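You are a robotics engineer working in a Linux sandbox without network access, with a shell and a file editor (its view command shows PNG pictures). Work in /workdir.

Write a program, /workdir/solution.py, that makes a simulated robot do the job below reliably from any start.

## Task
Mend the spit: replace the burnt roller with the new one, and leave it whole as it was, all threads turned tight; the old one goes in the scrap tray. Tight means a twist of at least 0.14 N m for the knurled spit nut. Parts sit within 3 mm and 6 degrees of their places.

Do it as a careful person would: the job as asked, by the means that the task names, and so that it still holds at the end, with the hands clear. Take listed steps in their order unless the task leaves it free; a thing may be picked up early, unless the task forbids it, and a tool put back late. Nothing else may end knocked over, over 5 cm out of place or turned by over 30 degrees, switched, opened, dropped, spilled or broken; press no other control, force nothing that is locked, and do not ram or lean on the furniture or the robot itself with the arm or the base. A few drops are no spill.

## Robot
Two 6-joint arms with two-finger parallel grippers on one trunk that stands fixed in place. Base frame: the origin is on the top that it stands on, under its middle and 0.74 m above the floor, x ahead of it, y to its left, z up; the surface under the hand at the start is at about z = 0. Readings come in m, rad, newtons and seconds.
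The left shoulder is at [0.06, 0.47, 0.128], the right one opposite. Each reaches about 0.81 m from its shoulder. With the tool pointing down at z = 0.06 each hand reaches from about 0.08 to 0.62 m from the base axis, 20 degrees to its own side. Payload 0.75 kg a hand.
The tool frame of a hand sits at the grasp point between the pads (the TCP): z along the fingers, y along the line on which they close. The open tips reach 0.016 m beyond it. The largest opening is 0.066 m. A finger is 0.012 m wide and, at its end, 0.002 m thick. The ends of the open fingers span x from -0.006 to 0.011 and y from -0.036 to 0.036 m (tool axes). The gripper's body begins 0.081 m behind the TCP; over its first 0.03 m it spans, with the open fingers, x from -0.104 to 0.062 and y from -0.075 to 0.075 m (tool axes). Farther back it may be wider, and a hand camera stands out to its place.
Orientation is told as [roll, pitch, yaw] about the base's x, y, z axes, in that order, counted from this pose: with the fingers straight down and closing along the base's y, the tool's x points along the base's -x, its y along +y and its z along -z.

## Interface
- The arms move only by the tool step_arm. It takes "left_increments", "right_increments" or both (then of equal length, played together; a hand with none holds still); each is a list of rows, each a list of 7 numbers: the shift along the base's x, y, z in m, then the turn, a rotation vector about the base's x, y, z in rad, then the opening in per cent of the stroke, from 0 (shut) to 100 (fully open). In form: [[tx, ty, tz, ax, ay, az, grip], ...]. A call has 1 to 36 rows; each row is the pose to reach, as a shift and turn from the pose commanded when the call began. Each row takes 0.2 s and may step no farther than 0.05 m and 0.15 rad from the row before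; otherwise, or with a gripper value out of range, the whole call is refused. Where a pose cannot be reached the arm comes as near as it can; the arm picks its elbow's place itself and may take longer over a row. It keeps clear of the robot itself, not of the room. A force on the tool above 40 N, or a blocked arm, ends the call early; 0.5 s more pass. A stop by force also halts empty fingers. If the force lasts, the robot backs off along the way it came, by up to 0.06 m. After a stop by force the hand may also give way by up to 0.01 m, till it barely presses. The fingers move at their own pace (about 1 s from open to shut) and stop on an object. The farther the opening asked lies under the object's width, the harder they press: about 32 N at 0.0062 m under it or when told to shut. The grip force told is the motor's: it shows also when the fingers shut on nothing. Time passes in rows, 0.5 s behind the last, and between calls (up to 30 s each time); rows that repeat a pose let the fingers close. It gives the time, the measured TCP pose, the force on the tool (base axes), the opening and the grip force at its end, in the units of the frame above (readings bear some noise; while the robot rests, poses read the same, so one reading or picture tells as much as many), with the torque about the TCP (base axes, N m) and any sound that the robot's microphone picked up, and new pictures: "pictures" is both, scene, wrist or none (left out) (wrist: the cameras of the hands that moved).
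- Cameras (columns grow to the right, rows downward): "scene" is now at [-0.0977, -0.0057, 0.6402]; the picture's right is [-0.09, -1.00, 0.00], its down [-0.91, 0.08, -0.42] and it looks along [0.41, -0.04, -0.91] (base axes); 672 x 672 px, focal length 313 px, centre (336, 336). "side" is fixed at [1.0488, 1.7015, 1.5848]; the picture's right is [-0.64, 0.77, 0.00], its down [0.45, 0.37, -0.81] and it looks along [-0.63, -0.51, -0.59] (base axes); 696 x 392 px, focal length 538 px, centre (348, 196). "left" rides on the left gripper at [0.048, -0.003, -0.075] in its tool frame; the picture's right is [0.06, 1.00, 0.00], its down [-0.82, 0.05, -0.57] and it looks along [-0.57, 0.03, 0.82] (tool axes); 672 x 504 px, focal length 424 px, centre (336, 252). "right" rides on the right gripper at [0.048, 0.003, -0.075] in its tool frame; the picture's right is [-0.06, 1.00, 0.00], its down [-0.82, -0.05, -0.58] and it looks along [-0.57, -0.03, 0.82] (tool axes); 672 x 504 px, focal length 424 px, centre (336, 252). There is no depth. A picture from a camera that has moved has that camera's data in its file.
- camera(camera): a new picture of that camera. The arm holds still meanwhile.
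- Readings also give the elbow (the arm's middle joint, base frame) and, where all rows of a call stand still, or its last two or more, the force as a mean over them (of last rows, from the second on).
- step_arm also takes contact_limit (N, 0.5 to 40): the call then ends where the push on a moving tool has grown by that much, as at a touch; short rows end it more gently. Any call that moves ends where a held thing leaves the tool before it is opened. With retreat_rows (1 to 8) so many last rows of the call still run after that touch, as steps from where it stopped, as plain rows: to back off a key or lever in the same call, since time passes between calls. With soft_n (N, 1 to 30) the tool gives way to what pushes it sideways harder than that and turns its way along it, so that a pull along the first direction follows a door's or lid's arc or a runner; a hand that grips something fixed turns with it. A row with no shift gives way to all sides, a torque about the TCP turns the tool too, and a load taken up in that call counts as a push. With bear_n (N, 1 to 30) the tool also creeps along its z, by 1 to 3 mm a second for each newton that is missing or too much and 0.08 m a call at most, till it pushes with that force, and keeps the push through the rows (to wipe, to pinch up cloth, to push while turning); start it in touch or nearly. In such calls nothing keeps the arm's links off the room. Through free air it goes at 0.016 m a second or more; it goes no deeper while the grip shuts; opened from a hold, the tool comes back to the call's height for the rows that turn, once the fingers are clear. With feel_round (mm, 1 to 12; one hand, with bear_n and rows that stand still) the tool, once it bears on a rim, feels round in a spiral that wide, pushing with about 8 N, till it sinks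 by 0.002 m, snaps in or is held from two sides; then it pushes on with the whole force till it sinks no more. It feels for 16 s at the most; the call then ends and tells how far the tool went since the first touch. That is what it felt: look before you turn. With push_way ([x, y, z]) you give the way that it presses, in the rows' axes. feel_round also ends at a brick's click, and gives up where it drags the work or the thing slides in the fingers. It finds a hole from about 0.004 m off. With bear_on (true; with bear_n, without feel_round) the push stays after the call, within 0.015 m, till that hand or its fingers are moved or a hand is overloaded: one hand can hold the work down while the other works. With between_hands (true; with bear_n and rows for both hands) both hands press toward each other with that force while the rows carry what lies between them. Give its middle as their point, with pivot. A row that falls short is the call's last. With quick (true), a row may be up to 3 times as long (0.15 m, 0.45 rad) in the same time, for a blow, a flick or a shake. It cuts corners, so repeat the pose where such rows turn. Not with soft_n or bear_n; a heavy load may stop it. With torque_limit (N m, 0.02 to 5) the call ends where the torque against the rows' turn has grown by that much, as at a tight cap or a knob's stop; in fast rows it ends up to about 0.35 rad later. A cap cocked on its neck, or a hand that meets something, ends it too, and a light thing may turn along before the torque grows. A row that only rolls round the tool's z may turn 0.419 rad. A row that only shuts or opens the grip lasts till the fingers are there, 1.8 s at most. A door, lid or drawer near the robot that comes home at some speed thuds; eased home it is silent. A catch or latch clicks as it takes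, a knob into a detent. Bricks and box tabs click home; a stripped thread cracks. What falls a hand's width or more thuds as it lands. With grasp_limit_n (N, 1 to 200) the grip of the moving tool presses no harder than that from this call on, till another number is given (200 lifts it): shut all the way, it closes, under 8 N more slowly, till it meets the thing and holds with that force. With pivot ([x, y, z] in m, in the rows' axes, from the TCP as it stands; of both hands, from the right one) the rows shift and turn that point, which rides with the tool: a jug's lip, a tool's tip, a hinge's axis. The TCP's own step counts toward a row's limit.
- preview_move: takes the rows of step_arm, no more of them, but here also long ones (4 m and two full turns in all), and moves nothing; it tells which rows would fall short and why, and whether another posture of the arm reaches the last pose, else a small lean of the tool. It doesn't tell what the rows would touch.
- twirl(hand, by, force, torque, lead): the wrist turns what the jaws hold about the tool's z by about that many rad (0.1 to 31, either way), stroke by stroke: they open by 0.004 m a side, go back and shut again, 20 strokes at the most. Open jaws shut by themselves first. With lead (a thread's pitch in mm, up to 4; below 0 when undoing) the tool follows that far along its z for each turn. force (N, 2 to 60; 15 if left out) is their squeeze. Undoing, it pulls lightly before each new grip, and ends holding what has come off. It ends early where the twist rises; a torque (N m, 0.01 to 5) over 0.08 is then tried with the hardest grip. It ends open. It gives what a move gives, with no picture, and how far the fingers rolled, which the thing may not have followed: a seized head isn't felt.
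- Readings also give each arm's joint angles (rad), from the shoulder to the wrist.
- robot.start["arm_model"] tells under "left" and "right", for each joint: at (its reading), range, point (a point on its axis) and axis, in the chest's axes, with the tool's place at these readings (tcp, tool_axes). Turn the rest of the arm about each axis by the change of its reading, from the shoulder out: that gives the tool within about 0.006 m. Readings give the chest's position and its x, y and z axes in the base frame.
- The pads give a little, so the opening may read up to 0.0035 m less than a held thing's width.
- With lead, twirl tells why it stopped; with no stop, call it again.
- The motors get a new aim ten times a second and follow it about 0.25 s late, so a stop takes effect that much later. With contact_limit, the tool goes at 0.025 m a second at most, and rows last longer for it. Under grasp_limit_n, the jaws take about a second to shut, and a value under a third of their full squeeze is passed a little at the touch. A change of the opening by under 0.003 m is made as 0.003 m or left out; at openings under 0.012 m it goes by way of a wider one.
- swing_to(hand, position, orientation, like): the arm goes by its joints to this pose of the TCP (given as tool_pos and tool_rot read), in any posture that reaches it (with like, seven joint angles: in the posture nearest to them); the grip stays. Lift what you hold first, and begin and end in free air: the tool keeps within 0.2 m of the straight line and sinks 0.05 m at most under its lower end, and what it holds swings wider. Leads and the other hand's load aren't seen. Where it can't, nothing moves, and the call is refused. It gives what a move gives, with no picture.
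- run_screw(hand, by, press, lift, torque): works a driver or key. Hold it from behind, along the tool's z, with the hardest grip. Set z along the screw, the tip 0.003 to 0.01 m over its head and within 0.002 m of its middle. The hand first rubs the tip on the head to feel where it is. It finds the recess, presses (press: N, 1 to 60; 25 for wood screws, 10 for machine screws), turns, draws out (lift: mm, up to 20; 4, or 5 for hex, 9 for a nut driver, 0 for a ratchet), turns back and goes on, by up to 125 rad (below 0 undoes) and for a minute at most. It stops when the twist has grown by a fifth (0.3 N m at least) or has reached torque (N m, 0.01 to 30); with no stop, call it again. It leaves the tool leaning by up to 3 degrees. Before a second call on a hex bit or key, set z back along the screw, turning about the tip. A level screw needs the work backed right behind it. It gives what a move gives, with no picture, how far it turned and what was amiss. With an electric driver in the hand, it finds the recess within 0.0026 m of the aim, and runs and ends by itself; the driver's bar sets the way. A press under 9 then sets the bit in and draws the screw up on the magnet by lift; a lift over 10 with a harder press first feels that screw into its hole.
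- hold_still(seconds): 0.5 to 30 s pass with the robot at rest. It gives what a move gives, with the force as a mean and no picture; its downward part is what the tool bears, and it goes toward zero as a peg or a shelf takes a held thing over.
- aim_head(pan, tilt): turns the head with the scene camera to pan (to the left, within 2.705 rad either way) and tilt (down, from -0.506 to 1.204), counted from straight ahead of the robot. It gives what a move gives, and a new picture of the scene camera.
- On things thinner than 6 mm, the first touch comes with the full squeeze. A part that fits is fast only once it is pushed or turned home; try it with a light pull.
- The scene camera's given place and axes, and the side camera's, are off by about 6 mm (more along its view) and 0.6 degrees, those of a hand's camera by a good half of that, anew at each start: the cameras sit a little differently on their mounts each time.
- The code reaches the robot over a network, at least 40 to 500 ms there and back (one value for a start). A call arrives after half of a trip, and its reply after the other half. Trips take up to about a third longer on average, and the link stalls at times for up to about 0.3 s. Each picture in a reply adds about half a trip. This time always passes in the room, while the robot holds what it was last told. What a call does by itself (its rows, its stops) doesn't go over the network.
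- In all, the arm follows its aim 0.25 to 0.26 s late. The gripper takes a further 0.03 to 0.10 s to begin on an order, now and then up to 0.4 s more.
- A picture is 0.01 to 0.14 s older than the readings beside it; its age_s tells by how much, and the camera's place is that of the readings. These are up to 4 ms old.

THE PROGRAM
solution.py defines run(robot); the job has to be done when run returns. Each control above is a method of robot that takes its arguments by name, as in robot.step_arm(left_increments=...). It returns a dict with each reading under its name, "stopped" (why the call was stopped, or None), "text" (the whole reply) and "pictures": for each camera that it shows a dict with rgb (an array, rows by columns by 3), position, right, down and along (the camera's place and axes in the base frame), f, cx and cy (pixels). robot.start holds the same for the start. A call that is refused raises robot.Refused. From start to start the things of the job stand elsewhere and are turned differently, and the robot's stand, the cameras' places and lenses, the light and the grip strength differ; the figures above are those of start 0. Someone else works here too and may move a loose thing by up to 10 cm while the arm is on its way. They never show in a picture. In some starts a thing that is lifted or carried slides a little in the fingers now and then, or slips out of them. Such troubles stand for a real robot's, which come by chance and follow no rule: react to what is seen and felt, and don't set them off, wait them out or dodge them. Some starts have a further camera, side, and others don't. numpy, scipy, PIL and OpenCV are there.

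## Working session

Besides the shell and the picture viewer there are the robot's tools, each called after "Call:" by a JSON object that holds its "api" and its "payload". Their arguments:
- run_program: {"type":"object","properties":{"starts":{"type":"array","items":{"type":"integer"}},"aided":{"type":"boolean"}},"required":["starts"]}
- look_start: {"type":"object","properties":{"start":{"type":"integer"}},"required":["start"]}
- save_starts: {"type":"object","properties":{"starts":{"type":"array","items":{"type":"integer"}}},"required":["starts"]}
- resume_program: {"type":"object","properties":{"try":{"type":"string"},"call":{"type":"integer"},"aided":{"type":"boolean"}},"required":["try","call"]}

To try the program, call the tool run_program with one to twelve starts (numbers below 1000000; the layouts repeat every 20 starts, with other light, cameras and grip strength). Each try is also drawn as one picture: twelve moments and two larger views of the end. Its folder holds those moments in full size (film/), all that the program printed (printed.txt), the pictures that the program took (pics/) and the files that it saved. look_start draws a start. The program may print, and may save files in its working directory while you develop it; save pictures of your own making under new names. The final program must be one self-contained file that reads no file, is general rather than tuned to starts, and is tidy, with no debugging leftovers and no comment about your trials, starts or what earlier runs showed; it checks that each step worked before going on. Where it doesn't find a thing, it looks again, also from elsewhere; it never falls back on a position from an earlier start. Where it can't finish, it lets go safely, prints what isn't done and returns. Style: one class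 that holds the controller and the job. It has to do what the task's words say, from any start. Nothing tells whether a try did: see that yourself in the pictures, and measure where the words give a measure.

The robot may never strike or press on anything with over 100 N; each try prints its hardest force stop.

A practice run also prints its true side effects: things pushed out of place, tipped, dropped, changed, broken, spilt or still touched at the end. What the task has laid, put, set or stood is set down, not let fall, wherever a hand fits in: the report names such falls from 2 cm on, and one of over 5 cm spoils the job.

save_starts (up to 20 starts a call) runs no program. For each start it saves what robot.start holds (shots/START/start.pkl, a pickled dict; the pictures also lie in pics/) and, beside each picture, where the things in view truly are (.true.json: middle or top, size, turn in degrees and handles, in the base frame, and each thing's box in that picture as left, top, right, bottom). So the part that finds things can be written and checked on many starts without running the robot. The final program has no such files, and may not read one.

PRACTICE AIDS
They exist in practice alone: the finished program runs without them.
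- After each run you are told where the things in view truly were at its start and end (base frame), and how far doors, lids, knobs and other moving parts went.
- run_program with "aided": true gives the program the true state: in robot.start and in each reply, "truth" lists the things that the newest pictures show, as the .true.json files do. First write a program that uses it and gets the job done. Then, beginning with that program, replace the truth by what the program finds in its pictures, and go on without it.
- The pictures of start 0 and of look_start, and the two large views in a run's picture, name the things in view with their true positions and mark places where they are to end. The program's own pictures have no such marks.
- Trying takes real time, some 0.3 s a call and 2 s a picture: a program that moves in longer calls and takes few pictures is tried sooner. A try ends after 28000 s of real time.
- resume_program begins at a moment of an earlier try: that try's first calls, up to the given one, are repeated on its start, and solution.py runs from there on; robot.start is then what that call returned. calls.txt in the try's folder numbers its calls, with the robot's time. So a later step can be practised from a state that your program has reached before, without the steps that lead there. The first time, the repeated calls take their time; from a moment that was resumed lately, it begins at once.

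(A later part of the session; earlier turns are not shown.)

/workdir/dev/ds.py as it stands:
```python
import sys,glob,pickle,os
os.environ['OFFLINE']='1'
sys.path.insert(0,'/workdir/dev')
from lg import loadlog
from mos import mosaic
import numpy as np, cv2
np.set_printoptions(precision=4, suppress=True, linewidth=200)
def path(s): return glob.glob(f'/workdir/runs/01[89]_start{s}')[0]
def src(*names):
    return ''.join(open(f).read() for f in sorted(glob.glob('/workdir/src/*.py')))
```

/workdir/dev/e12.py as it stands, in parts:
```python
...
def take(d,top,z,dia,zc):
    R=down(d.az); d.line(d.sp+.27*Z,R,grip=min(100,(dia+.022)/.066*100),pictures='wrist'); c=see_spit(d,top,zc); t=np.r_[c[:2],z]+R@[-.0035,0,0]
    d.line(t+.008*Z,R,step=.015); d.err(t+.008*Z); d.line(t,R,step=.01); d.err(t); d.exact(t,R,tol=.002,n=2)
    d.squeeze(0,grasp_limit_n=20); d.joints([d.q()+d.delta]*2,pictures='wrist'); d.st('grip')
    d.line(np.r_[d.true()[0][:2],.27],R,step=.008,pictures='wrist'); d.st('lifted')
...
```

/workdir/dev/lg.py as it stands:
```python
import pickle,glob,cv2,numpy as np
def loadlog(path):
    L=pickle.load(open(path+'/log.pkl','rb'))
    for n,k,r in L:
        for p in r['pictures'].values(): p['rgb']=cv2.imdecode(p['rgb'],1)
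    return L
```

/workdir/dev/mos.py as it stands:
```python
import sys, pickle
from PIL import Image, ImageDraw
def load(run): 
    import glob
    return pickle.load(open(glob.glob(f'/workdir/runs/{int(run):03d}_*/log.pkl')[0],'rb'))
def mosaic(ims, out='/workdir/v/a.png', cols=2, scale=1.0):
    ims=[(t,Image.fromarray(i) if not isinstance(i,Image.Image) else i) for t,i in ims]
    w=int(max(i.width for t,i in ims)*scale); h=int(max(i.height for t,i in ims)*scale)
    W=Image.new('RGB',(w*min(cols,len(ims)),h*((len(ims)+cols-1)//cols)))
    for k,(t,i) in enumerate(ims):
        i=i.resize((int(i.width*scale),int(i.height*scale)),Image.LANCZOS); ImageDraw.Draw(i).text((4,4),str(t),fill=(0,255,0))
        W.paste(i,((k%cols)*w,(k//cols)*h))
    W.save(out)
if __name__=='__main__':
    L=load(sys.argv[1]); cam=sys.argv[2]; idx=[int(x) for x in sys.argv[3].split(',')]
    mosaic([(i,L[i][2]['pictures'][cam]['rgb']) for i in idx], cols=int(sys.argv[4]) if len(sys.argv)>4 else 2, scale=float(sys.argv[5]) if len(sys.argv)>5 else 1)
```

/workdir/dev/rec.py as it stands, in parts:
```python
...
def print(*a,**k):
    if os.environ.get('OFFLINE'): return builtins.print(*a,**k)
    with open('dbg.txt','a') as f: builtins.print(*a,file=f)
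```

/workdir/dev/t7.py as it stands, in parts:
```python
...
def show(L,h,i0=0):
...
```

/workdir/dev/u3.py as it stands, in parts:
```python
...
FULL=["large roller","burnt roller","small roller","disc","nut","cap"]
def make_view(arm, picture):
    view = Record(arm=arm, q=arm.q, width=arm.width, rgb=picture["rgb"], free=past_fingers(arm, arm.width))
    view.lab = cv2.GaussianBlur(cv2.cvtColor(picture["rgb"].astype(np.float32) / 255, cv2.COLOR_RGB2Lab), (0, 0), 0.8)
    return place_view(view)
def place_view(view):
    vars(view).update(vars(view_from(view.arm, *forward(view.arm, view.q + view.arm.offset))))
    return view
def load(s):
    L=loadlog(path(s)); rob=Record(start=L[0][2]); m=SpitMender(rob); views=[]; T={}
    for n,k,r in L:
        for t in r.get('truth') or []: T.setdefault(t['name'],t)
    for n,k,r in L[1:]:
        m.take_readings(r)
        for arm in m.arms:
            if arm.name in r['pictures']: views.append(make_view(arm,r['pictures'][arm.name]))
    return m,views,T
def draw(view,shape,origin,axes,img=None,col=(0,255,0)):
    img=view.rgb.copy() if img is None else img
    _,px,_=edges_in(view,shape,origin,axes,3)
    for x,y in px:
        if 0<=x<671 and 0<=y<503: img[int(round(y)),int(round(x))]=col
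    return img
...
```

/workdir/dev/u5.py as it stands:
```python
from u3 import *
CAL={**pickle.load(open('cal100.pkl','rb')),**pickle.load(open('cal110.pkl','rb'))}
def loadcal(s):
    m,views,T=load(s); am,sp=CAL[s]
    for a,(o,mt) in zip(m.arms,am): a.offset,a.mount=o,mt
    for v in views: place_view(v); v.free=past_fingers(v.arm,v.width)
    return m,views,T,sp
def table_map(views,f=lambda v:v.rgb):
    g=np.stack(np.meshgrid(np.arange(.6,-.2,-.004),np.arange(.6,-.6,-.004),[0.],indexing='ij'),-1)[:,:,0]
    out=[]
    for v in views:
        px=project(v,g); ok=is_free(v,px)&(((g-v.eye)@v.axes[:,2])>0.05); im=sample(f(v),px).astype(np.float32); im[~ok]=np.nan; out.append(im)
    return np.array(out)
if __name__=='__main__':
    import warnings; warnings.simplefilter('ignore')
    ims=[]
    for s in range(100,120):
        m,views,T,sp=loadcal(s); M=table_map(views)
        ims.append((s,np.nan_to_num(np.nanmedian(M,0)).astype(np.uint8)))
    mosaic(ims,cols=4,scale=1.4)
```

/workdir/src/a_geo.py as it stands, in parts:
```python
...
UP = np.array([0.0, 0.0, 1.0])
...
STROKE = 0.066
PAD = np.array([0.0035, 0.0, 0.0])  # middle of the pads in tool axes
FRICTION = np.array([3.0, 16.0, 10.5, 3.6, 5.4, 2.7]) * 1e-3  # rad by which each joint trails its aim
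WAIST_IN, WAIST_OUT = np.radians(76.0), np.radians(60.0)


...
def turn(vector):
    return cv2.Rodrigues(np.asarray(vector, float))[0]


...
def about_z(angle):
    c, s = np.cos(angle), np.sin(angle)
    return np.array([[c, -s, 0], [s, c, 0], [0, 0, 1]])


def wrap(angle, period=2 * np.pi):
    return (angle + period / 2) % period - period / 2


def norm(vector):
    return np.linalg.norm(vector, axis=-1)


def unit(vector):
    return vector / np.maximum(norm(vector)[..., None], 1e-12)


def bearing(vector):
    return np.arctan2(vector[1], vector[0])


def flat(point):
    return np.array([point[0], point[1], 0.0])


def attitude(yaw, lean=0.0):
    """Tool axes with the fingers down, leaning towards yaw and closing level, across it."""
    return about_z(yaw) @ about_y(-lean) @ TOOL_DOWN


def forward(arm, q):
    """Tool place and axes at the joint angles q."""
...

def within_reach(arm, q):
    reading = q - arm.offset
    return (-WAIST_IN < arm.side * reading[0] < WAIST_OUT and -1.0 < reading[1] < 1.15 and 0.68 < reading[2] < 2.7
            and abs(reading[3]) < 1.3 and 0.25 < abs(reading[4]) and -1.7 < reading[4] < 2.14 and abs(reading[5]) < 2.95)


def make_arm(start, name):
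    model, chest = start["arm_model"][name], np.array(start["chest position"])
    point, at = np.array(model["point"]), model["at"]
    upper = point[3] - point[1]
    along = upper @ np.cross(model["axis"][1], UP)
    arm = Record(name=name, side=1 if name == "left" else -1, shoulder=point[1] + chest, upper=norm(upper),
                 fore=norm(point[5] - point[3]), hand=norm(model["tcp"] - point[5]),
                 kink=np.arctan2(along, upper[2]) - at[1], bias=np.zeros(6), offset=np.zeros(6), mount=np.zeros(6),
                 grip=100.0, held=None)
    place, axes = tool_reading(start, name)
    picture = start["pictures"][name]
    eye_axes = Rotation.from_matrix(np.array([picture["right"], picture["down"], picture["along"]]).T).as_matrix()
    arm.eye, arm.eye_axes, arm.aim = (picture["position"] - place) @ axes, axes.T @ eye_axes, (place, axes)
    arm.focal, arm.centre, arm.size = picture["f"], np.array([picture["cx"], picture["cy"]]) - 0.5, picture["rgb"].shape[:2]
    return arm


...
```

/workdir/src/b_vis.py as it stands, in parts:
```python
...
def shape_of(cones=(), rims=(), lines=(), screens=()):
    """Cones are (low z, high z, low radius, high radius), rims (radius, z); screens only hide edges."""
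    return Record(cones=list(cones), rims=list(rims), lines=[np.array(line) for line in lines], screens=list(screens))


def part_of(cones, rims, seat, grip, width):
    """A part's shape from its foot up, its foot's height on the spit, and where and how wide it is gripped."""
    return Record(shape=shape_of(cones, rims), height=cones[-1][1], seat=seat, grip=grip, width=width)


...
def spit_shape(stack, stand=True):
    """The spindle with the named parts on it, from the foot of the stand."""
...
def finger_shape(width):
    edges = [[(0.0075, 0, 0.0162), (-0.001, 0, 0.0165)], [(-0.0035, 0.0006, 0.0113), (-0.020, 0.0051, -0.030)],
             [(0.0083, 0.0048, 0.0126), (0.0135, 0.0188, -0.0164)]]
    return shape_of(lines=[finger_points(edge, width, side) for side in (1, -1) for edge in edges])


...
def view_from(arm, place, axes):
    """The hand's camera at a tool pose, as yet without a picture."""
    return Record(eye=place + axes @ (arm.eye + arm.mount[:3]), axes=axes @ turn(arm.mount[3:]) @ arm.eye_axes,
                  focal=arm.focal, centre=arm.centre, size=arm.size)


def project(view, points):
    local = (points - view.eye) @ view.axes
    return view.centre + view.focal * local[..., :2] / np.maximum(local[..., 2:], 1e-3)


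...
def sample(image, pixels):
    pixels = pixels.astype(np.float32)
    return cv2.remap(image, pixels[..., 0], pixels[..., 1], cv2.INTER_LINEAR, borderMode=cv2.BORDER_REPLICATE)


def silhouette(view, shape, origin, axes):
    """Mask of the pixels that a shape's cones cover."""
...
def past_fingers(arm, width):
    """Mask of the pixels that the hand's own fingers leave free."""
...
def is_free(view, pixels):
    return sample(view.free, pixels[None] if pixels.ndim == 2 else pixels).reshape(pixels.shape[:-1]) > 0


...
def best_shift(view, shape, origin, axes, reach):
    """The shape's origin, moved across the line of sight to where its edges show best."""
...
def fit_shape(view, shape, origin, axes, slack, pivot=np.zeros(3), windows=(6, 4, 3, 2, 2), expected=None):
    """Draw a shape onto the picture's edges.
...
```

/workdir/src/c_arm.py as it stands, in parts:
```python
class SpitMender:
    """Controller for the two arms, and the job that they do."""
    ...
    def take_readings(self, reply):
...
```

```bash
cd /workdir/dev && ls -lt e*.py | head -8; tail -n 45 e13.py; echo ------; tail -n 40 e14.py; echo -----; tail -n 30 e15.py; grep -v "^ *$" ../runs/016_start7/printed.txt | cut -c1-220 | tail -40
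```

```text
-rw-r--r-- 1 agent agent 1227 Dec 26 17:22 e15.py
-rw-r--r-- 1 agent agent 2833 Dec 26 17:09 e14.py
-rw-r--r-- 1 agent agent 1931 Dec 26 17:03 e13.py
-rw-r--r-- 1 agent agent 1505 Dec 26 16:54 e12.py
-rw-r--r-- 1 agent agent  782 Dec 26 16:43 e11.py
-rw-r--r-- 1 agent agent 1180 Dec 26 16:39 e10.py
-rw-r--r-- 1 agent agent  795 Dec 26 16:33 e9.py
-rw-r--r-- 1 agent agent  655 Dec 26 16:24 e8.py
def put(d,name,top,below,seat,off,R,sp):
    """below: foot of part under TCP"""
    d.line(sp+(.245+below)*Z,R,pictures='wrist'); p,Rt=d.true()
    o,Q=see_part(d,name,p+Rt@[.0035,0,below],12); foot=(o-p)@Rt
    c=see_spit(d,top,.226); t=c+off-R@foot
    d.line(t+.007*Z,R,step=.01); d.err(t+.007*Z); d.exact(t+.007*Z,R,tol=.0012,n=2); d.tr('spindle')
    d.line(t+(seat-.226-.006)*Z,R,step=.005,contact_limit=6,pictures='wrist'); d.st('down'); print('      foot z',(d.true()[0]+d.true()[1]@foot)[2])
def get(d,name,xy,z,dia,top,yaw=None):
    R=down(np.arctan2(xy[1]-.47,xy[0]-.06)); d.line([*xy,.27],R,grip=(dia+.02)/.066*100); d.line([*xy,z+.05],R,pictures='wrist')
    o,Q=see_part(d,name,[*xy,0],sr=.01); t=np.r_[o[:2],z]+R@[-.0035,0,0]
    d.line(t+.008*Z,R,step=.015); d.err(t+.008*Z); d.line(t,R,step=.01); d.err(t); d.exact(t,R,tol=.002,n=2)
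    d.squeeze(0,grasp_limit_n=20); d.joints([d.q()+d.delta]*2); d.st('grip'); d.line(np.r_[t[:2],.27],R); return d.true()
def leave(d):
    d.squeeze(min(100,(d.r['left_gripper_width']+.016)/.066*100)); p,R=d.true(); d.line([*p[:2],.27],R)
def run(robot):
    d=start7(robot); d.grip['left']=0; d.sp=np.array([.2568,.0902,0]); R=down(d.az)
    try:
        put(d,'mid',1,.031,.125,.003*d.v,R,d.sp); leave(d); d.tr('burnt','spindle','stand')
        get(d,'small',(.107,.3416),.032,.04,0); put(d,'small',2,.032,.157,.003*d.u,R,d.sp); leave(d); d.tr('small','spindle','stand')
        get(d,'disc',(.124,.266),.0175,.034,0); put(d,'disc',3,.0175,.189,-.0025*d.v,R,d.sp); leave(d); d.tr('disc','spindle','stand')
        get(d,'nut',(.156,.212),.019,.028,0); d.line(d.sp+.27*Z,R); d.roll(2.9); R=down(d.az+2.9)
        put(d,'nut',4,.019,.205,.001*d.v,R,d.sp); d.tr('nut','spindle','stand')
        for a in (2.4,1.5,0,-1.5,-2.9):
            d.roll(a,step=.2,pictures='wrist'); d.st('turn'); d.tr('nut','spindle')
            if d.r['stopped']: break
    finally:
        d.save()
------
def put(d,name,top,below,seat,off,R,sp):
    """below: foot of part under TCP"""
    d.line(sp+(.245+below)*Z,R,pictures='wrist'); p,Rt=d.true()
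    o,Q=see_part(d,name,p+Rt@[.0035,0,below],12); foot=(o-p)@Rt
    c=see_spit(d,top,.226); t=c+off-R@foot
    d.line(t+.007*Z,R,step=.01); d.err(t+.007*Z); d.exact(t+.007*Z,R,tol=.0012,n=2); d.tr('spindle')
    d.line(t+(seat-.226-.006)*Z,R,step=.005,contact_limit=6,pictures='wrist'); d.st('down'); print('      foot z',(d.true()[0]+d.true()[1]@foot)[2])
def get(d,name,xy,z,dia,top,yaw=None):
    R=down(np.arctan2(xy[1]-.47,xy[0]-.06)); d.line([*xy,.27],R,grip=(dia+.02)/.066*100); d.line([*xy,z+.05],R,pictures='wrist')
    o,Q=see_part(d,name,[*xy,0],sr=.01); t=np.r_[o[:2],z]+R@[-.0035,0,0]
    d.line(t+.008*Z,R,step=.015); d.err(t+.008*Z); d.line(t,R,step=.01); d.err(t); d.exact(t,R,tol=.002,n=2)
    d.squeeze(0,grasp_limit_n=20); d.joints([d.q()+d.delta]*2); d.st('grip'); d.line(np.r_[t[:2],.27],R); return d.true()
def leave(d):
    d.squeeze(min(100,(d.r['left_gripper_width']+.016)/.066*100)); p,R=d.true(); d.line([*p[:2],.27],R)

def run(robot):
    d=start7(robot); d.grip['left']=0; d.sp=np.array([.2568,.0902,0]); R=down(d.az+2.9)
    try:
        for i in range(7):
            d.squeeze(60); d.roll(2.9,quick=True,step=.44,pictures='wrist'); c=see_spit(d,4,.2168); t=c+R@[-.002,0,0]; d.err(t); d.exact(t,R,tol=.003,n=1)
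            d.squeeze(0,grasp_limit_n=15); d.roll(-2.9,step=.4,torque_limit=.12); d.st('turn'); d.tr('nut','spindle','stand'); print(d.q()[5])
            if d.r['stopped']: break
        d.squeeze(60); d.roll(1.0,quick=True,step=.44,pictures='wrist'); R=down(d.az+1.0); c=see_spit(d,5,.2155); t=c+R@[-.003,0,0]; d.err(t); d.exact(t,R,tol=.002,n=2)
        d.squeeze(0,grasp_limit_n=200); d.tr('nut','spindle','stand')
        for lim in (.15,.2,.3,.45):
            d.roll(d.q()[5]-.5,step=.03,torque_limit=lim); d.st('tighten'); d.tr('nut','spindle','stand'); print(d.q()[5])
        leave(d); d.roll(0); d.line(d.sp+.29*Z,down(d.az))
        xy=(.360,.102); R=down(d.az); d.line([.33,.17,.29],R); d.line([*xy,.07],R,grip=55,pictures='wrist')
        o,Q=see_part(d,'cap',[*xy,0],sr=.01); t=np.r_[o[:2],.021]+R@[-.0035,0,0]
        d.line(t+.008*Z,R,step=.015); d.line(t,R,step=.01); d.err(t); d.exact(t,R,tol=.002,n=2)
        d.squeeze(0,grasp_limit_n=200); d.st('grip'); d.line([*xy,.1],R); d.line([.33,.17,.29],R)
        d.line(d.sp+.27*Z,R,pictures='wrist'); p,Rt=d.true()
        o,Q=see_part(d,'cap',p+Rt@[.0035,0,.021],12); foot=(o-p)@Rt
        c=see_spit(d,5,.226); t=c+.001*d.v-R@foot
        d.line(t+.005*Z,R,step=.01); d.err(t+.005*Z); d.exact(t+.005*Z,R,tol=.001,n=3); d.tr('spindle','cap')
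        for i in range(7):
            d.rel([0,0,-.005],n=2,pictures='wrist'); d.st('push'); d.tr('cap')
    finally:
        d.save()
-----
def run(robot):
    d=Dev(robot); h='right'; K=Kin(robot.start['arm_model'][h],np.array(robot.start['chest position'])); cmd=d.pose(h)
    q=K.ik(*cmd,np.array(d.r[h+'_joint angles'])[J6]); out=[]
    def go(qs):
        nonlocal cmd,q
        rows=[]
        for qt in qs:
            a,b=K.fk(q),K.fk(qt); n=max(1,int(np.ceil(np.linalg.norm(a[0]-b[0])/.035)),int(np.ceil(np.abs(qt-q).max()/.1)),int(np.ceil(np.linalg.norm(log(a[1]@b[1].T))/.1)))
            for i in range(1,n+1):
                p,R=K.fk(q+(qt-q)*i/n); rows.append([*map(float,p-cmd[0]),*map(float,log(R@cmd[1].T)),100.])
            way=np.sign(qt-q); q=qt
        d.call('step_arm',right_increments=rows); cmd=K.fk(q)
        qm=K.ik(*d.pose(h),q); out.append((q,way,q-qm)); print(q.round(2),way,((q-qm)*1e3).round(), [l for l in d.r['text'].split('\n') if 'reach' in l])
    for r,z in ((.25,.3),(.35,.3),(.45,.28),(.49,.23),(.45,.15),(.55,.08),(.45,.06),(.35,.06),(.25,.06),(.25,.18)):
        b=K.ik(np.array([.06+r*np.cos(.3),-.47+r*np.sin(.3),z]),down(.3),q)
        for s in ([1,1,-1,1,1,1],[-1,-1,1,-1,-1,-1],[1,1,1,1,-1,1],[-1,-1,-1,-1,1,-1]):
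            go([b-np.array(s)*[.02,.05,.04,.02,.02,.02],b])
    pickle.dump(out,open('lags.pkl','wb'))
[54] t=380.4 tighten p=[258.8  90.3 213.3] z=[-1.8 -0.4] F=[-1.7, 2.3, 0.2] T=[-0.08, -0.09, 0.05] w=0.0313 gf=32.9 None
         knurled spit nut [0.255, 0.097, 0.205] yaw 126.0 tilt 2 [0.197, 0.212]
         spit spindle [0.255, 0.095, 0.121] yaw 8.0 tilt 2 [0.015, 0.227]
         spit stand [0.255, 0.093, 0.03] yaw 8.0 tilt 0 [0.0, 0.06]
-0.06371681019058124
[56] t=386.2 tighten p=[257.9  89.4 215.1] z=[-2.7 -0.7] F=[-3.1, 2.1, -8.6] T=[-0.13, -0.33, 0.15] w=0.0286 gf=33.7 None
         knurled spit nut [0.256, 0.098, 0.205] yaw 126.0 tilt 2 [0.197, 0.213]
         spit spindle [0.256, 0.096, 0.121] yaw 8.0 tilt 2 [0.015, 0.228]
         spit stand [0.255, 0.093, 0.03] yaw 8.0 tilt 0 [0.0, 0.06]
-0.5685216275505643
[58] t=391.9 tighten p=[257.8  89.5 215.9] z=[-3.7 -0.9] F=[-2.7, -3.9, 0.2] T=[0.26, -0.08, 0.5] w=0.0262 gf=33.5 None
         knurled spit nut [0.257, 0.095, 0.205] yaw 117.0 tilt 1 [0.198, 0.212]
         spit spindle [0.256, 0.094, 0.121] yaw 5.0 tilt 1 [0.016, 0.227]
         spit stand [0.255, 0.093, 0.03] yaw 8.0 tilt 0 [0.0, 0.06]
-1.0562568302770647
     part cap [359.7 102.4   0.3] axis [-0. -0.] in tool [-5.9  0.2 69.8] 0.92
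      err  [0.1 0.2 0.5]
[68] t=403.3 grip p=[361.5 100.   21.3] z=[-0.1 -0.3] F=[-1.5, 1.4, -0.2] T=[0.1, 0.02, 0.01] w=0.0168 gf=33.3 None
     part cap [257.4  95.7 249.7] axis [-0.6 -0.7] in tool [ 3.7  0.1 19.8] 0.66
     see  [255.9  90.1 226.7] axis [ 0.1 -0. ] in tool [-0.7 -4.  42.7] 0.89
      err  [-2.7 -0.3 -1. ]
      err  [1.6 0.5 1.2]
      err  [-0.5 -1.  -0.4]
      err  [ 0.2 -0.  -1.8]
         spit spindle [0.255, 0.093, 0.121] yaw 7.0 tilt 0 [0.016, 0.226]
         spit end cap [0.256, 0.093, 0.24] yaw 1.0 tilt 1 [0.229, 0.252]
[76] t=412.2 push p=[259.2  88.3 244.2] z=[-0.1  0.4] F=[6.6, -12.2, 5.7] T=[0.13, 0.14, -0.01] w=0.0168 gf=33.4 None
         spit end cap [0.257, 0.094, 0.235] yaw 1.0 tilt 1 [0.223, 0.247]
[77] t=413.3 push p=[259.7  88.3 239.2] z=[-0.   0.3] F=[6.2, -12.4, 5.4] T=[0.16, 0.15, -0.01] w=0.0168 gf=32.7 None
         spit end cap [0.257, 0.094, 0.23] yaw 1.0 tilt 1 [0.218, 0.241]
[78] t=414.3 push p=[259.5  88.1 235.5] z=[0.2 0.2] F=[5.3, -11.9, 6.4] T=[0.18, 0.14, 0.02] w=0.0168 gf=33.3 None
         spit end cap [0.257, 0.094, 0.226] yaw 1.0 tilt 1 [0.214, 0.238]
[79] t=415.3 push p=[259.3  89.  235.2] z=[ 0.5 -0.5] F=[6.1, -12.4, 9.8] T=[0.17, 0.13, 0.0] w=0.0168 gf=32.7 None
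         spit end cap [0.257, 0.094, 0.226] yaw 1.0 tilt 1 [0.214, 0.237]
[80] t=416.3 push p=[258.5  90.  235.3] z=[ 0.8 -1. ] F=[4.7, -10.5, 13.0] T=[0.16, 0.13, -0.02] w=0.0168 gf=33.1 None
         spit end cap [0.257, 0.095, 0.226] yaw 1.0 tilt 1 [0.214, 0.237]
[81] t=417.3 push p=[258.3  90.  234.4] z=[ 0.9 -1.5] F=[4.1, -10.7, 14.6] T=[0.27, 0.26, 0.02] w=0.0168 gf=32.9 None heard: snap
         spit end cap [0.256, 0.095, 0.225] yaw 1.0 tilt 1 [0.213, 0.237]
[82] t=418.3 push p=[258.1  90.3 234.4] z=[ 1.2 -2.3] F=[3.0, -8.4, 19.1] T=[0.24, 0.27, -0.02] w=0.0168 gf=32.8 None
         spit end cap [0.256, 0.095, 0.225] yaw 1.0 tilt 2 [0.213, 0.237]
```

```bash
cd /workdir/dev && cat > u7.py <<'EOF'
from u5 import *
ims=[]
for s in (100,101,110):
    m,views,T,sp=loadcal(s)
    for v in (views[6],views[12]):
        ims.append((s,draw(v,shape_of(rims=[(.02,z) for z in (.1,.15,.2,.25,.3,.35)]+[(.055,0.02)]),np.zeros(3),np.eye(3))))
mosaic(ims,cols=3,scale=.8)
EOF
python u7.py
```

```text
(no output)
```

View /workdir/v/a.png

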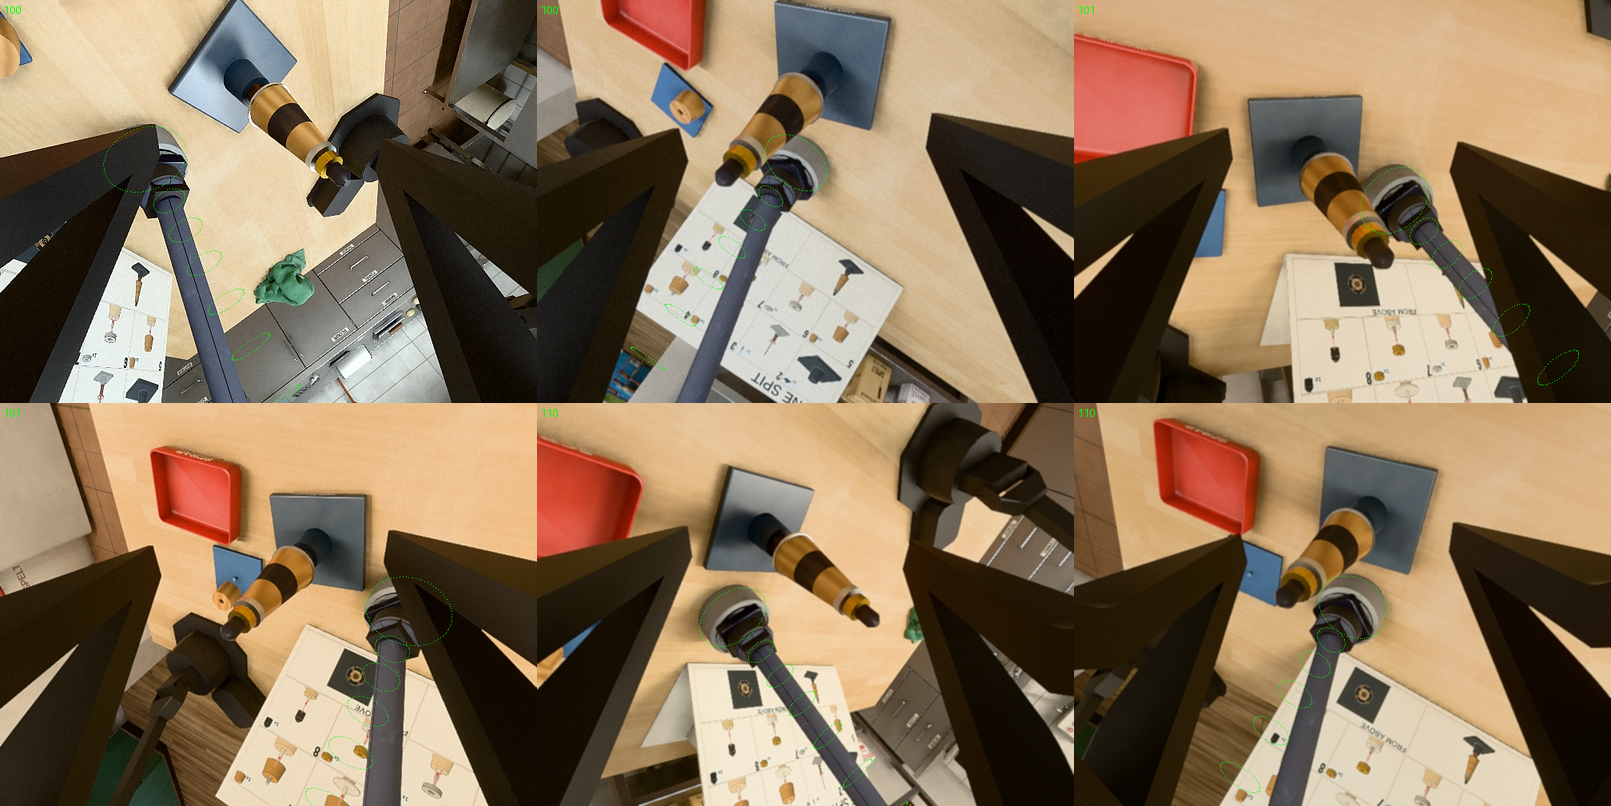

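```bash
cd /workdir && python - <<'EOF'
s=open('src/a_geo.py').read()
s=s.replace('PAD = np.array([0.0035, 0.0, 0.0])  # middle of the pads in tool axes','PAD = np.array([0.0035, 0.0, 0.009])  # middle of the pads in tool axes')
s=s.replace('''def attitude(yaw, lean=0.0):''','''def swing(way, goal):
    """The shortest turn that brings one direction onto another."""
    across = np.cross(way, goal)
    return turn(unit(across) * np.arctan2(norm(across), way @ goal))


def attitude(yaw, lean=0.0):''')
s=s.replace('''def within_reach(arm, q):
    reading = q - arm.offset
    return (-WAIST_IN < arm.side * reading[0] < WAIST_OUT and -1.0 < reading[1] < 1.15 and 0.68 < reading[2] < 2.7
            and abs(reading[3]) < 1.3 and 0.25 < abs(reading[4]) and -1.7 < reading[4] < 2.14 and abs(reading[5]) < 2.95)
''','''def within_reach(arm, q, margin=0.0):
    reading = (q - arm.offset) * [arm.side, 1, 1, 1, 1, 1]
    spare = np.minimum(reading - JOINT_RANGE[0], JOINT_RANGE[1] - reading) / [1, 1, 3, 1, 1, 1]
    return spare.min() > margin and abs(reading[4]) > 0.3
''')
s=s.replace('WAIST_IN, WAIST_OUT = np.radians(76.0), np.radians(60.0)\n','JOINT_RANGE = np.array([[-1.325, -1.0, 0.62, -1.3, -1.7, -2.95], [1.05, 1.15, 2.7, 1.3, 2.14, 2.95]])  # as of the left arm\n')
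s=s.replace('grip=100.0, held=None)','grip=100.0, held=None, way_out=None, at_home=False)')
open('src/a_geo.py','w').write(s)

s=open('src/b_vis.py').read()
a=s.index('def part_of'); b=s.index('PIN_TIP')
s=s[:a]+'''def part_of(colour, cones, rims, seat, tips, width):
    """A part's shape from its foot up, its foot's height on the spit, and how high and wide the fingertips take it."""
    return Record(colour=colour, shape=shape_of(cones, rims), height=cones[-1][1], radius=cones[0][2], seat=seat,
                  tips=tips, width=width)


def roller(colour, low, high, seat):
    return part_of(colour, [(0, 0.032, low, high)], [(low, 0), (high, 0.032), (0.0045, 0.032)], seat, 0.014, low + high)


PARTS = {
    "large roller": roller("orange", 0.0278, 0.0238, 0.093),
    "burnt roller": roller("dark", 0.0238, 0.0200, 0.125),
    "new roller": roller("orange", 0.0238, 0.0200, 0.125),
    "small roller": roller("orange", 0.0200, 0.0160, 0.157),
    "disc": part_of("steel", [(0, 0.008, 0.017, 0.017)], [(0.017, 0), (0.017, 0.008), (0.0055, 0.008)], 0.189, 0.0012, 0.033),
    "nut": part_of("brass", [(0.003, 0.014, 0.0137, 0.0137)], [(0.0137, 0.003), (0.0137, 0.014), (0.0042, 0.014)],
                   0.1977, 0.003, 0.0265),
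    "cap": part_of("dark", [(0, 0.017, 0.009, 0.009), (0.017, 0.023, 0.009, 0.004)], [(0.009, 0), (0.004, 0.023)],
                   0.213, 0.004, 0.017),
}
'''+s[b:]
s=s.replace('''def project(view, points):''','''def make_view(arm, picture):
    colours = cv2.GaussianBlur(picture["rgb"].astype(np.float32), (0, 0), 0.8)
    tints = np.log(colours + 8) @ np.float32([[1 / 3, 1, 0], [1 / 3, -1, 1], [1 / 3, 0, -1]])
    view = Record(arm=arm, q=arm.q, lab=cv2.cvtColor(colours / 255, cv2.COLOR_RGB2Lab), tints=tints,
                  free=past_fingers(arm, arm.width))
    view.rgb = picture["rgb"]  # dev
    return place_view(view)


def place_view(view):
    """Put the view's camera where the arm's present calibration has it."""
    vars(view).update(vars(view_from(view.arm, *forward(view.arm, view.q + view.arm.offset))))
    return view


def project(view, points):''')
open('src/b_vis.py','w').write(s.rstrip()+'\n')
EOF
cat > src/b_wfind.py <<'EOF'


# ---------------------------------------------------------------- finding things

COLOURS = {  # ranges of brightness, redness and yellowness, as logarithms over those of the table's wood
    "wood": [(-0.35, 0.45), (-0.07, 0.07), (-0.11, 0.2)],
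    "white": [(-0.1, 1.0), (-0.22, -0.06), (-0.32, -0.11)],
    "blue": [(-1.6, 0.15), (-1.0, -0.14), (-1.0, -0.2)],
    "red": [(-1.2, 0.2), (0.3, 2.0), (-0.4, 0.35)],
    "orange": [(-1.25, 0.1), (0.07, 0.32), (0.16, 1.15)],
    "brass": [(-2.0, 0.3), (-0.05, 0.4), (1.0, 3.0)],
    "dark": [(-4.0, -1.1), (-0.3, 0.45), (-0.5, 1.0)],
    "steel": [(-1.1, 1.0), (-0.25, -0.04), (-0.35, -0.08)],
}
CELL = 0.005
GRID = np.stack(np.meshgrid(np.arange(-0.1, 0.65, CELL), np.arange(-0.62, 0.62, CELL), [0.0], indexing="ij"), -1)[:, :, 0]


def read_off(view, image, points):
    """An image's values where the points show, and whether they show."""
    pixels = project(view, points)
    return sample(image, pixels), is_free(view, pixels) & ((points - view.eye) @ view.axes[:, 2] > 0.03)


def wood_tint(views):
    near = (np.abs(GRID[..., 0] - 0.2) < 0.15) & (np.abs(GRID[..., 1]) < 0.35)
    tints = np.concatenate([tint[seen & near] for tint, seen in (read_off(view, view.tints, GRID) for view in views)])
    tints = tints[(tints[:, 0] > np.percentile(tints[:, 0], 80) - 0.45) & (tints[:, 1] < 0.4)]
    return np.median(tints[np.abs(tints[:, 2] - np.percentile(tints[:, 2], 80)) < 0.1], 0)


def coloured(view, colour):
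    return (cv2.inRange(view.tints, *(np.transpose(COLOURS[colour]) + view.arm.wood)) & view.free).astype(np.float32)


def colour_votes(views, colour, height):
    """For each cell of the grid at a height: in how many views it has the colour, and in how many it shows."""
    readings = [read_off(view, coloured(view, colour), GRID + height * UP) for view in views]
    return sum(share * seen for share, seen in readings), sum(seen * 1.0 for _, seen in readings)


def disc_mean(image, radius):
    kernel = cv2.getStructuringElement(cv2.MORPH_ELLIPSE, (2 * round(radius / CELL) + 1,) * 2)
    return cv2.filter2D(image.astype(np.float32), -1, kernel / kernel.sum())


def peaks(image, spacing, least, count):
    """Places on the grid where an image is highest, the best first."""
    image, places = image.copy(), []
    while len(places) < count and image.max() > least:
        places.append(GRID.reshape(-1, 3)[image.argmax()])
        image[norm(GRID - places[-1]) < spacing] = least
    return places


def merit(fit):
    return fit.score * min(1.0, fit.seen / 0.6)


def fit_whole_spit(view, stack, origin, axes, reach):
    shape = spit_shape(stack)
    return fit_shape(view, shape, best_shift(view, shape, origin, axes, reach), axes, [0.02] * 3 + [0.06, 0.06, 0.15],
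                     0.1 * UP, (9, 6, 4, 3, 2, 2))


def find_spit(views, stack):
    """The stand's place and turn, from its blue plate under the orange roller."""
    fits = []
    for view in views:
        plate, shown = colour_votes([view], "blue", 0.014)
        roller_side = GRID + 0.026 * unit((view.eye - GRID) * [1, 1, 0]) + 0.109 * UP
        orange = read_off(view, coloured(view, "orange"), roller_side)[0]
        for place in peaks(disc_mean(plate, 0.065) * (0.2 + disc_mean(orange, 0.012)), 0.05, 0.12, 2):
            fits += [fit_whole_spit(view, stack, place, about_z(yaw), 24) for yaw in np.arange(6) * np.pi / 12]
    best = max(fits, key=merit, default=None)
    if best and merit(best) > 0.7:
        return flat(best.origin), about_z(bearing(best.axes[:, 0]))


def fit_fingers(arm, views):
    """Match the open fingers' edges, which stay dark while the background changes."""
    light = np.max([view.lab[..., :1] for view in views], 0)
    view = view_from(arm, np.zeros(3), np.eye(3))
    view.lab = np.clip(light / np.percentile(light, 70), 0.35, 0.75) * np.float32([100, 0, 0])
    view.free, shape, home = np.ones(arm.size, np.uint8), finger_shape(STROKE), (np.zeros(3), np.eye(3))
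    return fit_shape(view, shape, best_shift(view, shape, *home, 36), np.eye(3), [0.004] * 3 + [0.01] * 3, arm.eye,
                     (30, 20, 12, 6, 3, 2), home)


def edge_misses(view, fit, origin, axes):
    miss = ((fit.targets - project(view, fit.points @ axes.T + origin)) * fit.normals).sum(1)
    return miss * np.sqrt(fit.weights * 25 / len(miss))


def calibrate(arms, views, stack, origin, axes):
    """Find the arms' joint offsets and camera mounts, and the stand's pose, that agree with all views."""
    fingers = [fit_fingers(arm, [view for view in views if view.arm is arm]) for arm in arms]
    spread = np.tile([0.04] * 6 + [0.003] * 3 + [0.006] * 3, 2)

    def misses(values):
        terms = [values[3:] / spread]
        for arm, fit, own in zip(arms, fingers, values[3:].reshape(2, 12)):
            arm.offset, arm.mount = own[:6].copy(), own[6:].copy()
            terms.append(edge_misses(view_from(arm, np.zeros(3), np.eye(3)), fit, np.zeros(3), np.eye(3)))
        return np.concatenate(terms + [edge_misses(place_view(view), fit, flat(values), about_z(values[2]))
                                       for view, fit in matches])

    values = np.concatenate([origin[:2], [bearing(axes[:, 0])]] + [np.r_[arm.offset, arm.mount] for arm in arms])
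    for reach in (90, 10):
        fits = [fit_whole_spit(place_view(view), stack, flat(values), about_z(values[2]), reach) for view in views]
        matches = [(view, fit) for view, fit in zip(views, fits) if merit(fit) > 0.62]
        values = least_squares(misses, values, loss="soft_l1").x
        misses(values)
    for view in views:
        place_view(view)
    sure = [view.arm for view, fit in matches if norm(edge_misses(view, fit, flat(values), about_z(values[2]))) < 5]
    good = all(fit.score > 0.7 and sum(other is arm for other in sure) >= 3 for arm, fit in zip(arms, fingers))
    print("calibrate", len(matches), len(sure), [round(f.score, 2) for f in fingers], values[:3], *[np.degrees(a.offset).round(1) for a in arms])  # dev
    return good, flat(values), about_z(values[2])


def find_tray(views):
    """The middle of the red tray's floor."""
    red, shown = colour_votes(views, "red", 0.03)
    fit = disc_mean(np.where(shown > 0, 3 * red / np.maximum(shown, 1) - 2, 0), 0.065)
    if fit.max() > 0.55:
        return GRID[(fit > fit.max() - 0.08) & (norm(GRID - peaks(fit, 0, 0, 1)[0]) < 0.04)].mean(0) + 0.004 * UP


def resting_poses(part, middle):
    """Poses in which a part may be with its middle above a place: standing, or leaning on something."""
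    tilts = [np.zeros(3)] + [0.35 * about_z(yaw)[:, 0] for yaw in np.arange(8) * np.pi / 4]
    return [(middle - turn(tilt)[:, 2] * part.height / 2, turn(tilt)) for tilt in tilts]


def fit_part(view, part, origin, axes, reach, slack=0.01):
    return fit_shape(view, part.shape, best_shift(view, part.shape, origin, axes, reach), axes,
                     [slack, slack, slack / 2, 12 * slack, 12 * slack, 0.001], UP * part.height / 2, (6, 4, 3, 2, 2), (origin, axes))


def colour_share(view, part, fit):
    inside = (silhouette(view, part.shape, fit.origin, fit.axes) & view.free) > 0
    return coloured(view, part.colour)[inside].mean() if inside.any() else 0.0


def find_part(views, part, taken):
    """The pose of a part that lies loose, away from the places that other things take."""
    fits, level = [], part.height / 2 + 0.004
    open_top = np.all([norm(GRID - flat(place)) > radius for place, radius in taken], 0)
    for view in views:
        share = disc_mean(colour_votes([view], part.colour, level)[0], part.radius)
        blob = share - disc_mean(share, 2.5 * part.radius)
        for place in peaks(blob * open_top, 0.04, 0.15, 3):
            fit = max((fit_part(view, part, *pose, 12) for pose in resting_poses(part, place + level * UP)), key=merit)
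            fit.view = view  # dev
            if merit(fit) > 0.6 and colour_share(view, part, fit) > 0.3:
                fits.append(fit)
    for fit in fits: print("   cand", fit.origin, fit.axes[:2, 2].round(2), round(merit(fit), 2), round(colour_share(fit.view, part, fit), 2))  # dev
    best = max(fits, default=None,
               key=lambda fit: merit(fit) + 0.1 * sum(norm(other.origin - fit.origin) < 0.025 for other in fits))
    return best and (best.origin, best.axes)
EOF
cat > dev/u8.py <<'EOF'
from ds import *
exec(src())
import time
FULL=["large roller","burnt roller","small roller","disc","nut","cap"]
def load(s):
    L=loadlog(path(s)); rob=Record(start=L[0][2]); m=SpitMender(rob); views=[]; T={}
    for n,k,r in L:
        for t in r.get('truth') or []: T.setdefault(t['name'],t)
    for n,k,r in L[1:]:
        m.take_readings(r)
        for arm in m.arms:
            if arm.name in r['pictures']: views.append(make_view(arm,r['pictures'][arm.name]))
    return m,views,T
if __name__=='__main__':
  ims=[]
  for s in range(int(sys.argv[1]),int(sys.argv[2])):
    m,views,T=load(s); c=flat(T['spit stand']['centre']); t=time.time()
    first=views[:3]+views[7:10]
    for a in m.arms: a.wood=wood_tint([v for v in first if v.arm is a])
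    w0=[a.wood for a in m.arms]
    sp=find_spit(first,FULL); t1=time.time()
    print(s,'spit',sp and ((sp[0]-c)*1e3).round()[:2],sp and round(np.degrees(wrap(bearing(sp[1][:,0])-np.radians(T['spit stand']['yaw']),np.pi/2))))
    if sp is None: sp=c,about_z(np.radians(T['spit stand']['yaw']))
    ok,o,A=calibrate(m.arms,views,FULL,*sp); t2=time.time()
    for a in m.arms: a.wood=wood_tint([v for v in views if v.arm is a])
    tr=find_tray(views); nr=find_part(views,PARTS['new roller'],[(o,.07)]); d=o-c
    print('  ',ok,(d*1e3).round(1)[:2],'wood',np.round([a.wood-w for a,w in zip(m.arms,w0)],2).tolist(),'tray',((tr-d-T['cone spit scrap']['top'])*1e3).round(),'new',nr and ((nr[0]+nr[1][:,2]*.016-d-T['new roller']['centre'])*1e3).round(),nr and round(np.degrees(np.arccos(nr[1][2,2]))),T['new roller']['tilt'],round(t1-t,1),round(t2-t1,1),round(time.time()-t2,1))
    wood,seen=colour_votes(views,'wood',0); white,_=colour_votes(views,'white',0); red,sr=colour_votes(views,'red',.03)
    im=np.stack([red/np.maximum(sr,1),wood/np.maximum(seen,1),(white>.4*seen)&(wood<.5)],-1)[::-1,::-1]
    ims.append((s,(im*255).astype(np.uint8)))
  pickle.dump(ims,open(f'/tmp/ims{sys.argv[1]}.pkl','wb'))
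EOF
cd dev; (OMP_NUM_THREADS=1 python u8.py 110 120 > /tmp/o2 2>&1 & OMP_NUM_THREADS=1 python u8.py 100 110 > /tmp/o1 2>&1; wait; cat /tmp/o1 /tmp/o2 | grep -v "cand\|calibrate" | cut -c1-200)
python -c "
from ds import *
mosaic(pickle.load(open('/tmp/ims100.pkl','rb'))+pickle.load(open('/tmp/ims110.pkl','rb')),cols=4,scale=1.5)"
```

```text
100 spit [-22.  -7.] -2
Traceback (most recent call last):
  File "/workdir/dev/u8.py", line 27, in <module>
    print('  ',ok,(d*1e3).round(1)[:2],'wood',np.round([a.wood-w for a,w in zip(m.arms,w0)],2).tolist(),'tray',((tr-d-T['cone spit scrap']['top'])*1e3).round(),'new',nr and ((nr[0]+nr[1][:,2]*.016-d-T
                                                                                                                 ~~^~
TypeError: unsupported operand type(s) for -: 'NoneType' and 'float'
110 spit [-3. 18.] 0
Traceback (most recent call last):
  File "/workdir/dev/u8.py", line 27, in <module>
    print('  ',ok,(d*1e3).round(1)[:2],'wood',np.round([a.wood-w for a,w in zip(m.arms,w0)],2).tolist(),'tray',((tr-d-T['cone spit scrap']['top'])*1e3).round(),'new',nr and ((nr[0]+nr[1][:,2]*.016-d-T
                                                                                                                 ~~^~
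TypeError: unsupported operand type(s) for -: 'NoneType' and 'float'Traceback (most recent call last):
  File "<string>", line 3, in <module>
    mosaic(pickle.load(open('/tmp/ims100.pkl','rb'))+pickle.load(open('/tmp/ims110.pkl','rb')),cols=4,scale=1.5)
                       ~~~~^^^^^^^^^^^^^^^^^^^^^^^^
FileNotFoundError: [Errno 2] No such file or directory: '/tmp/ims100.pkl'
```

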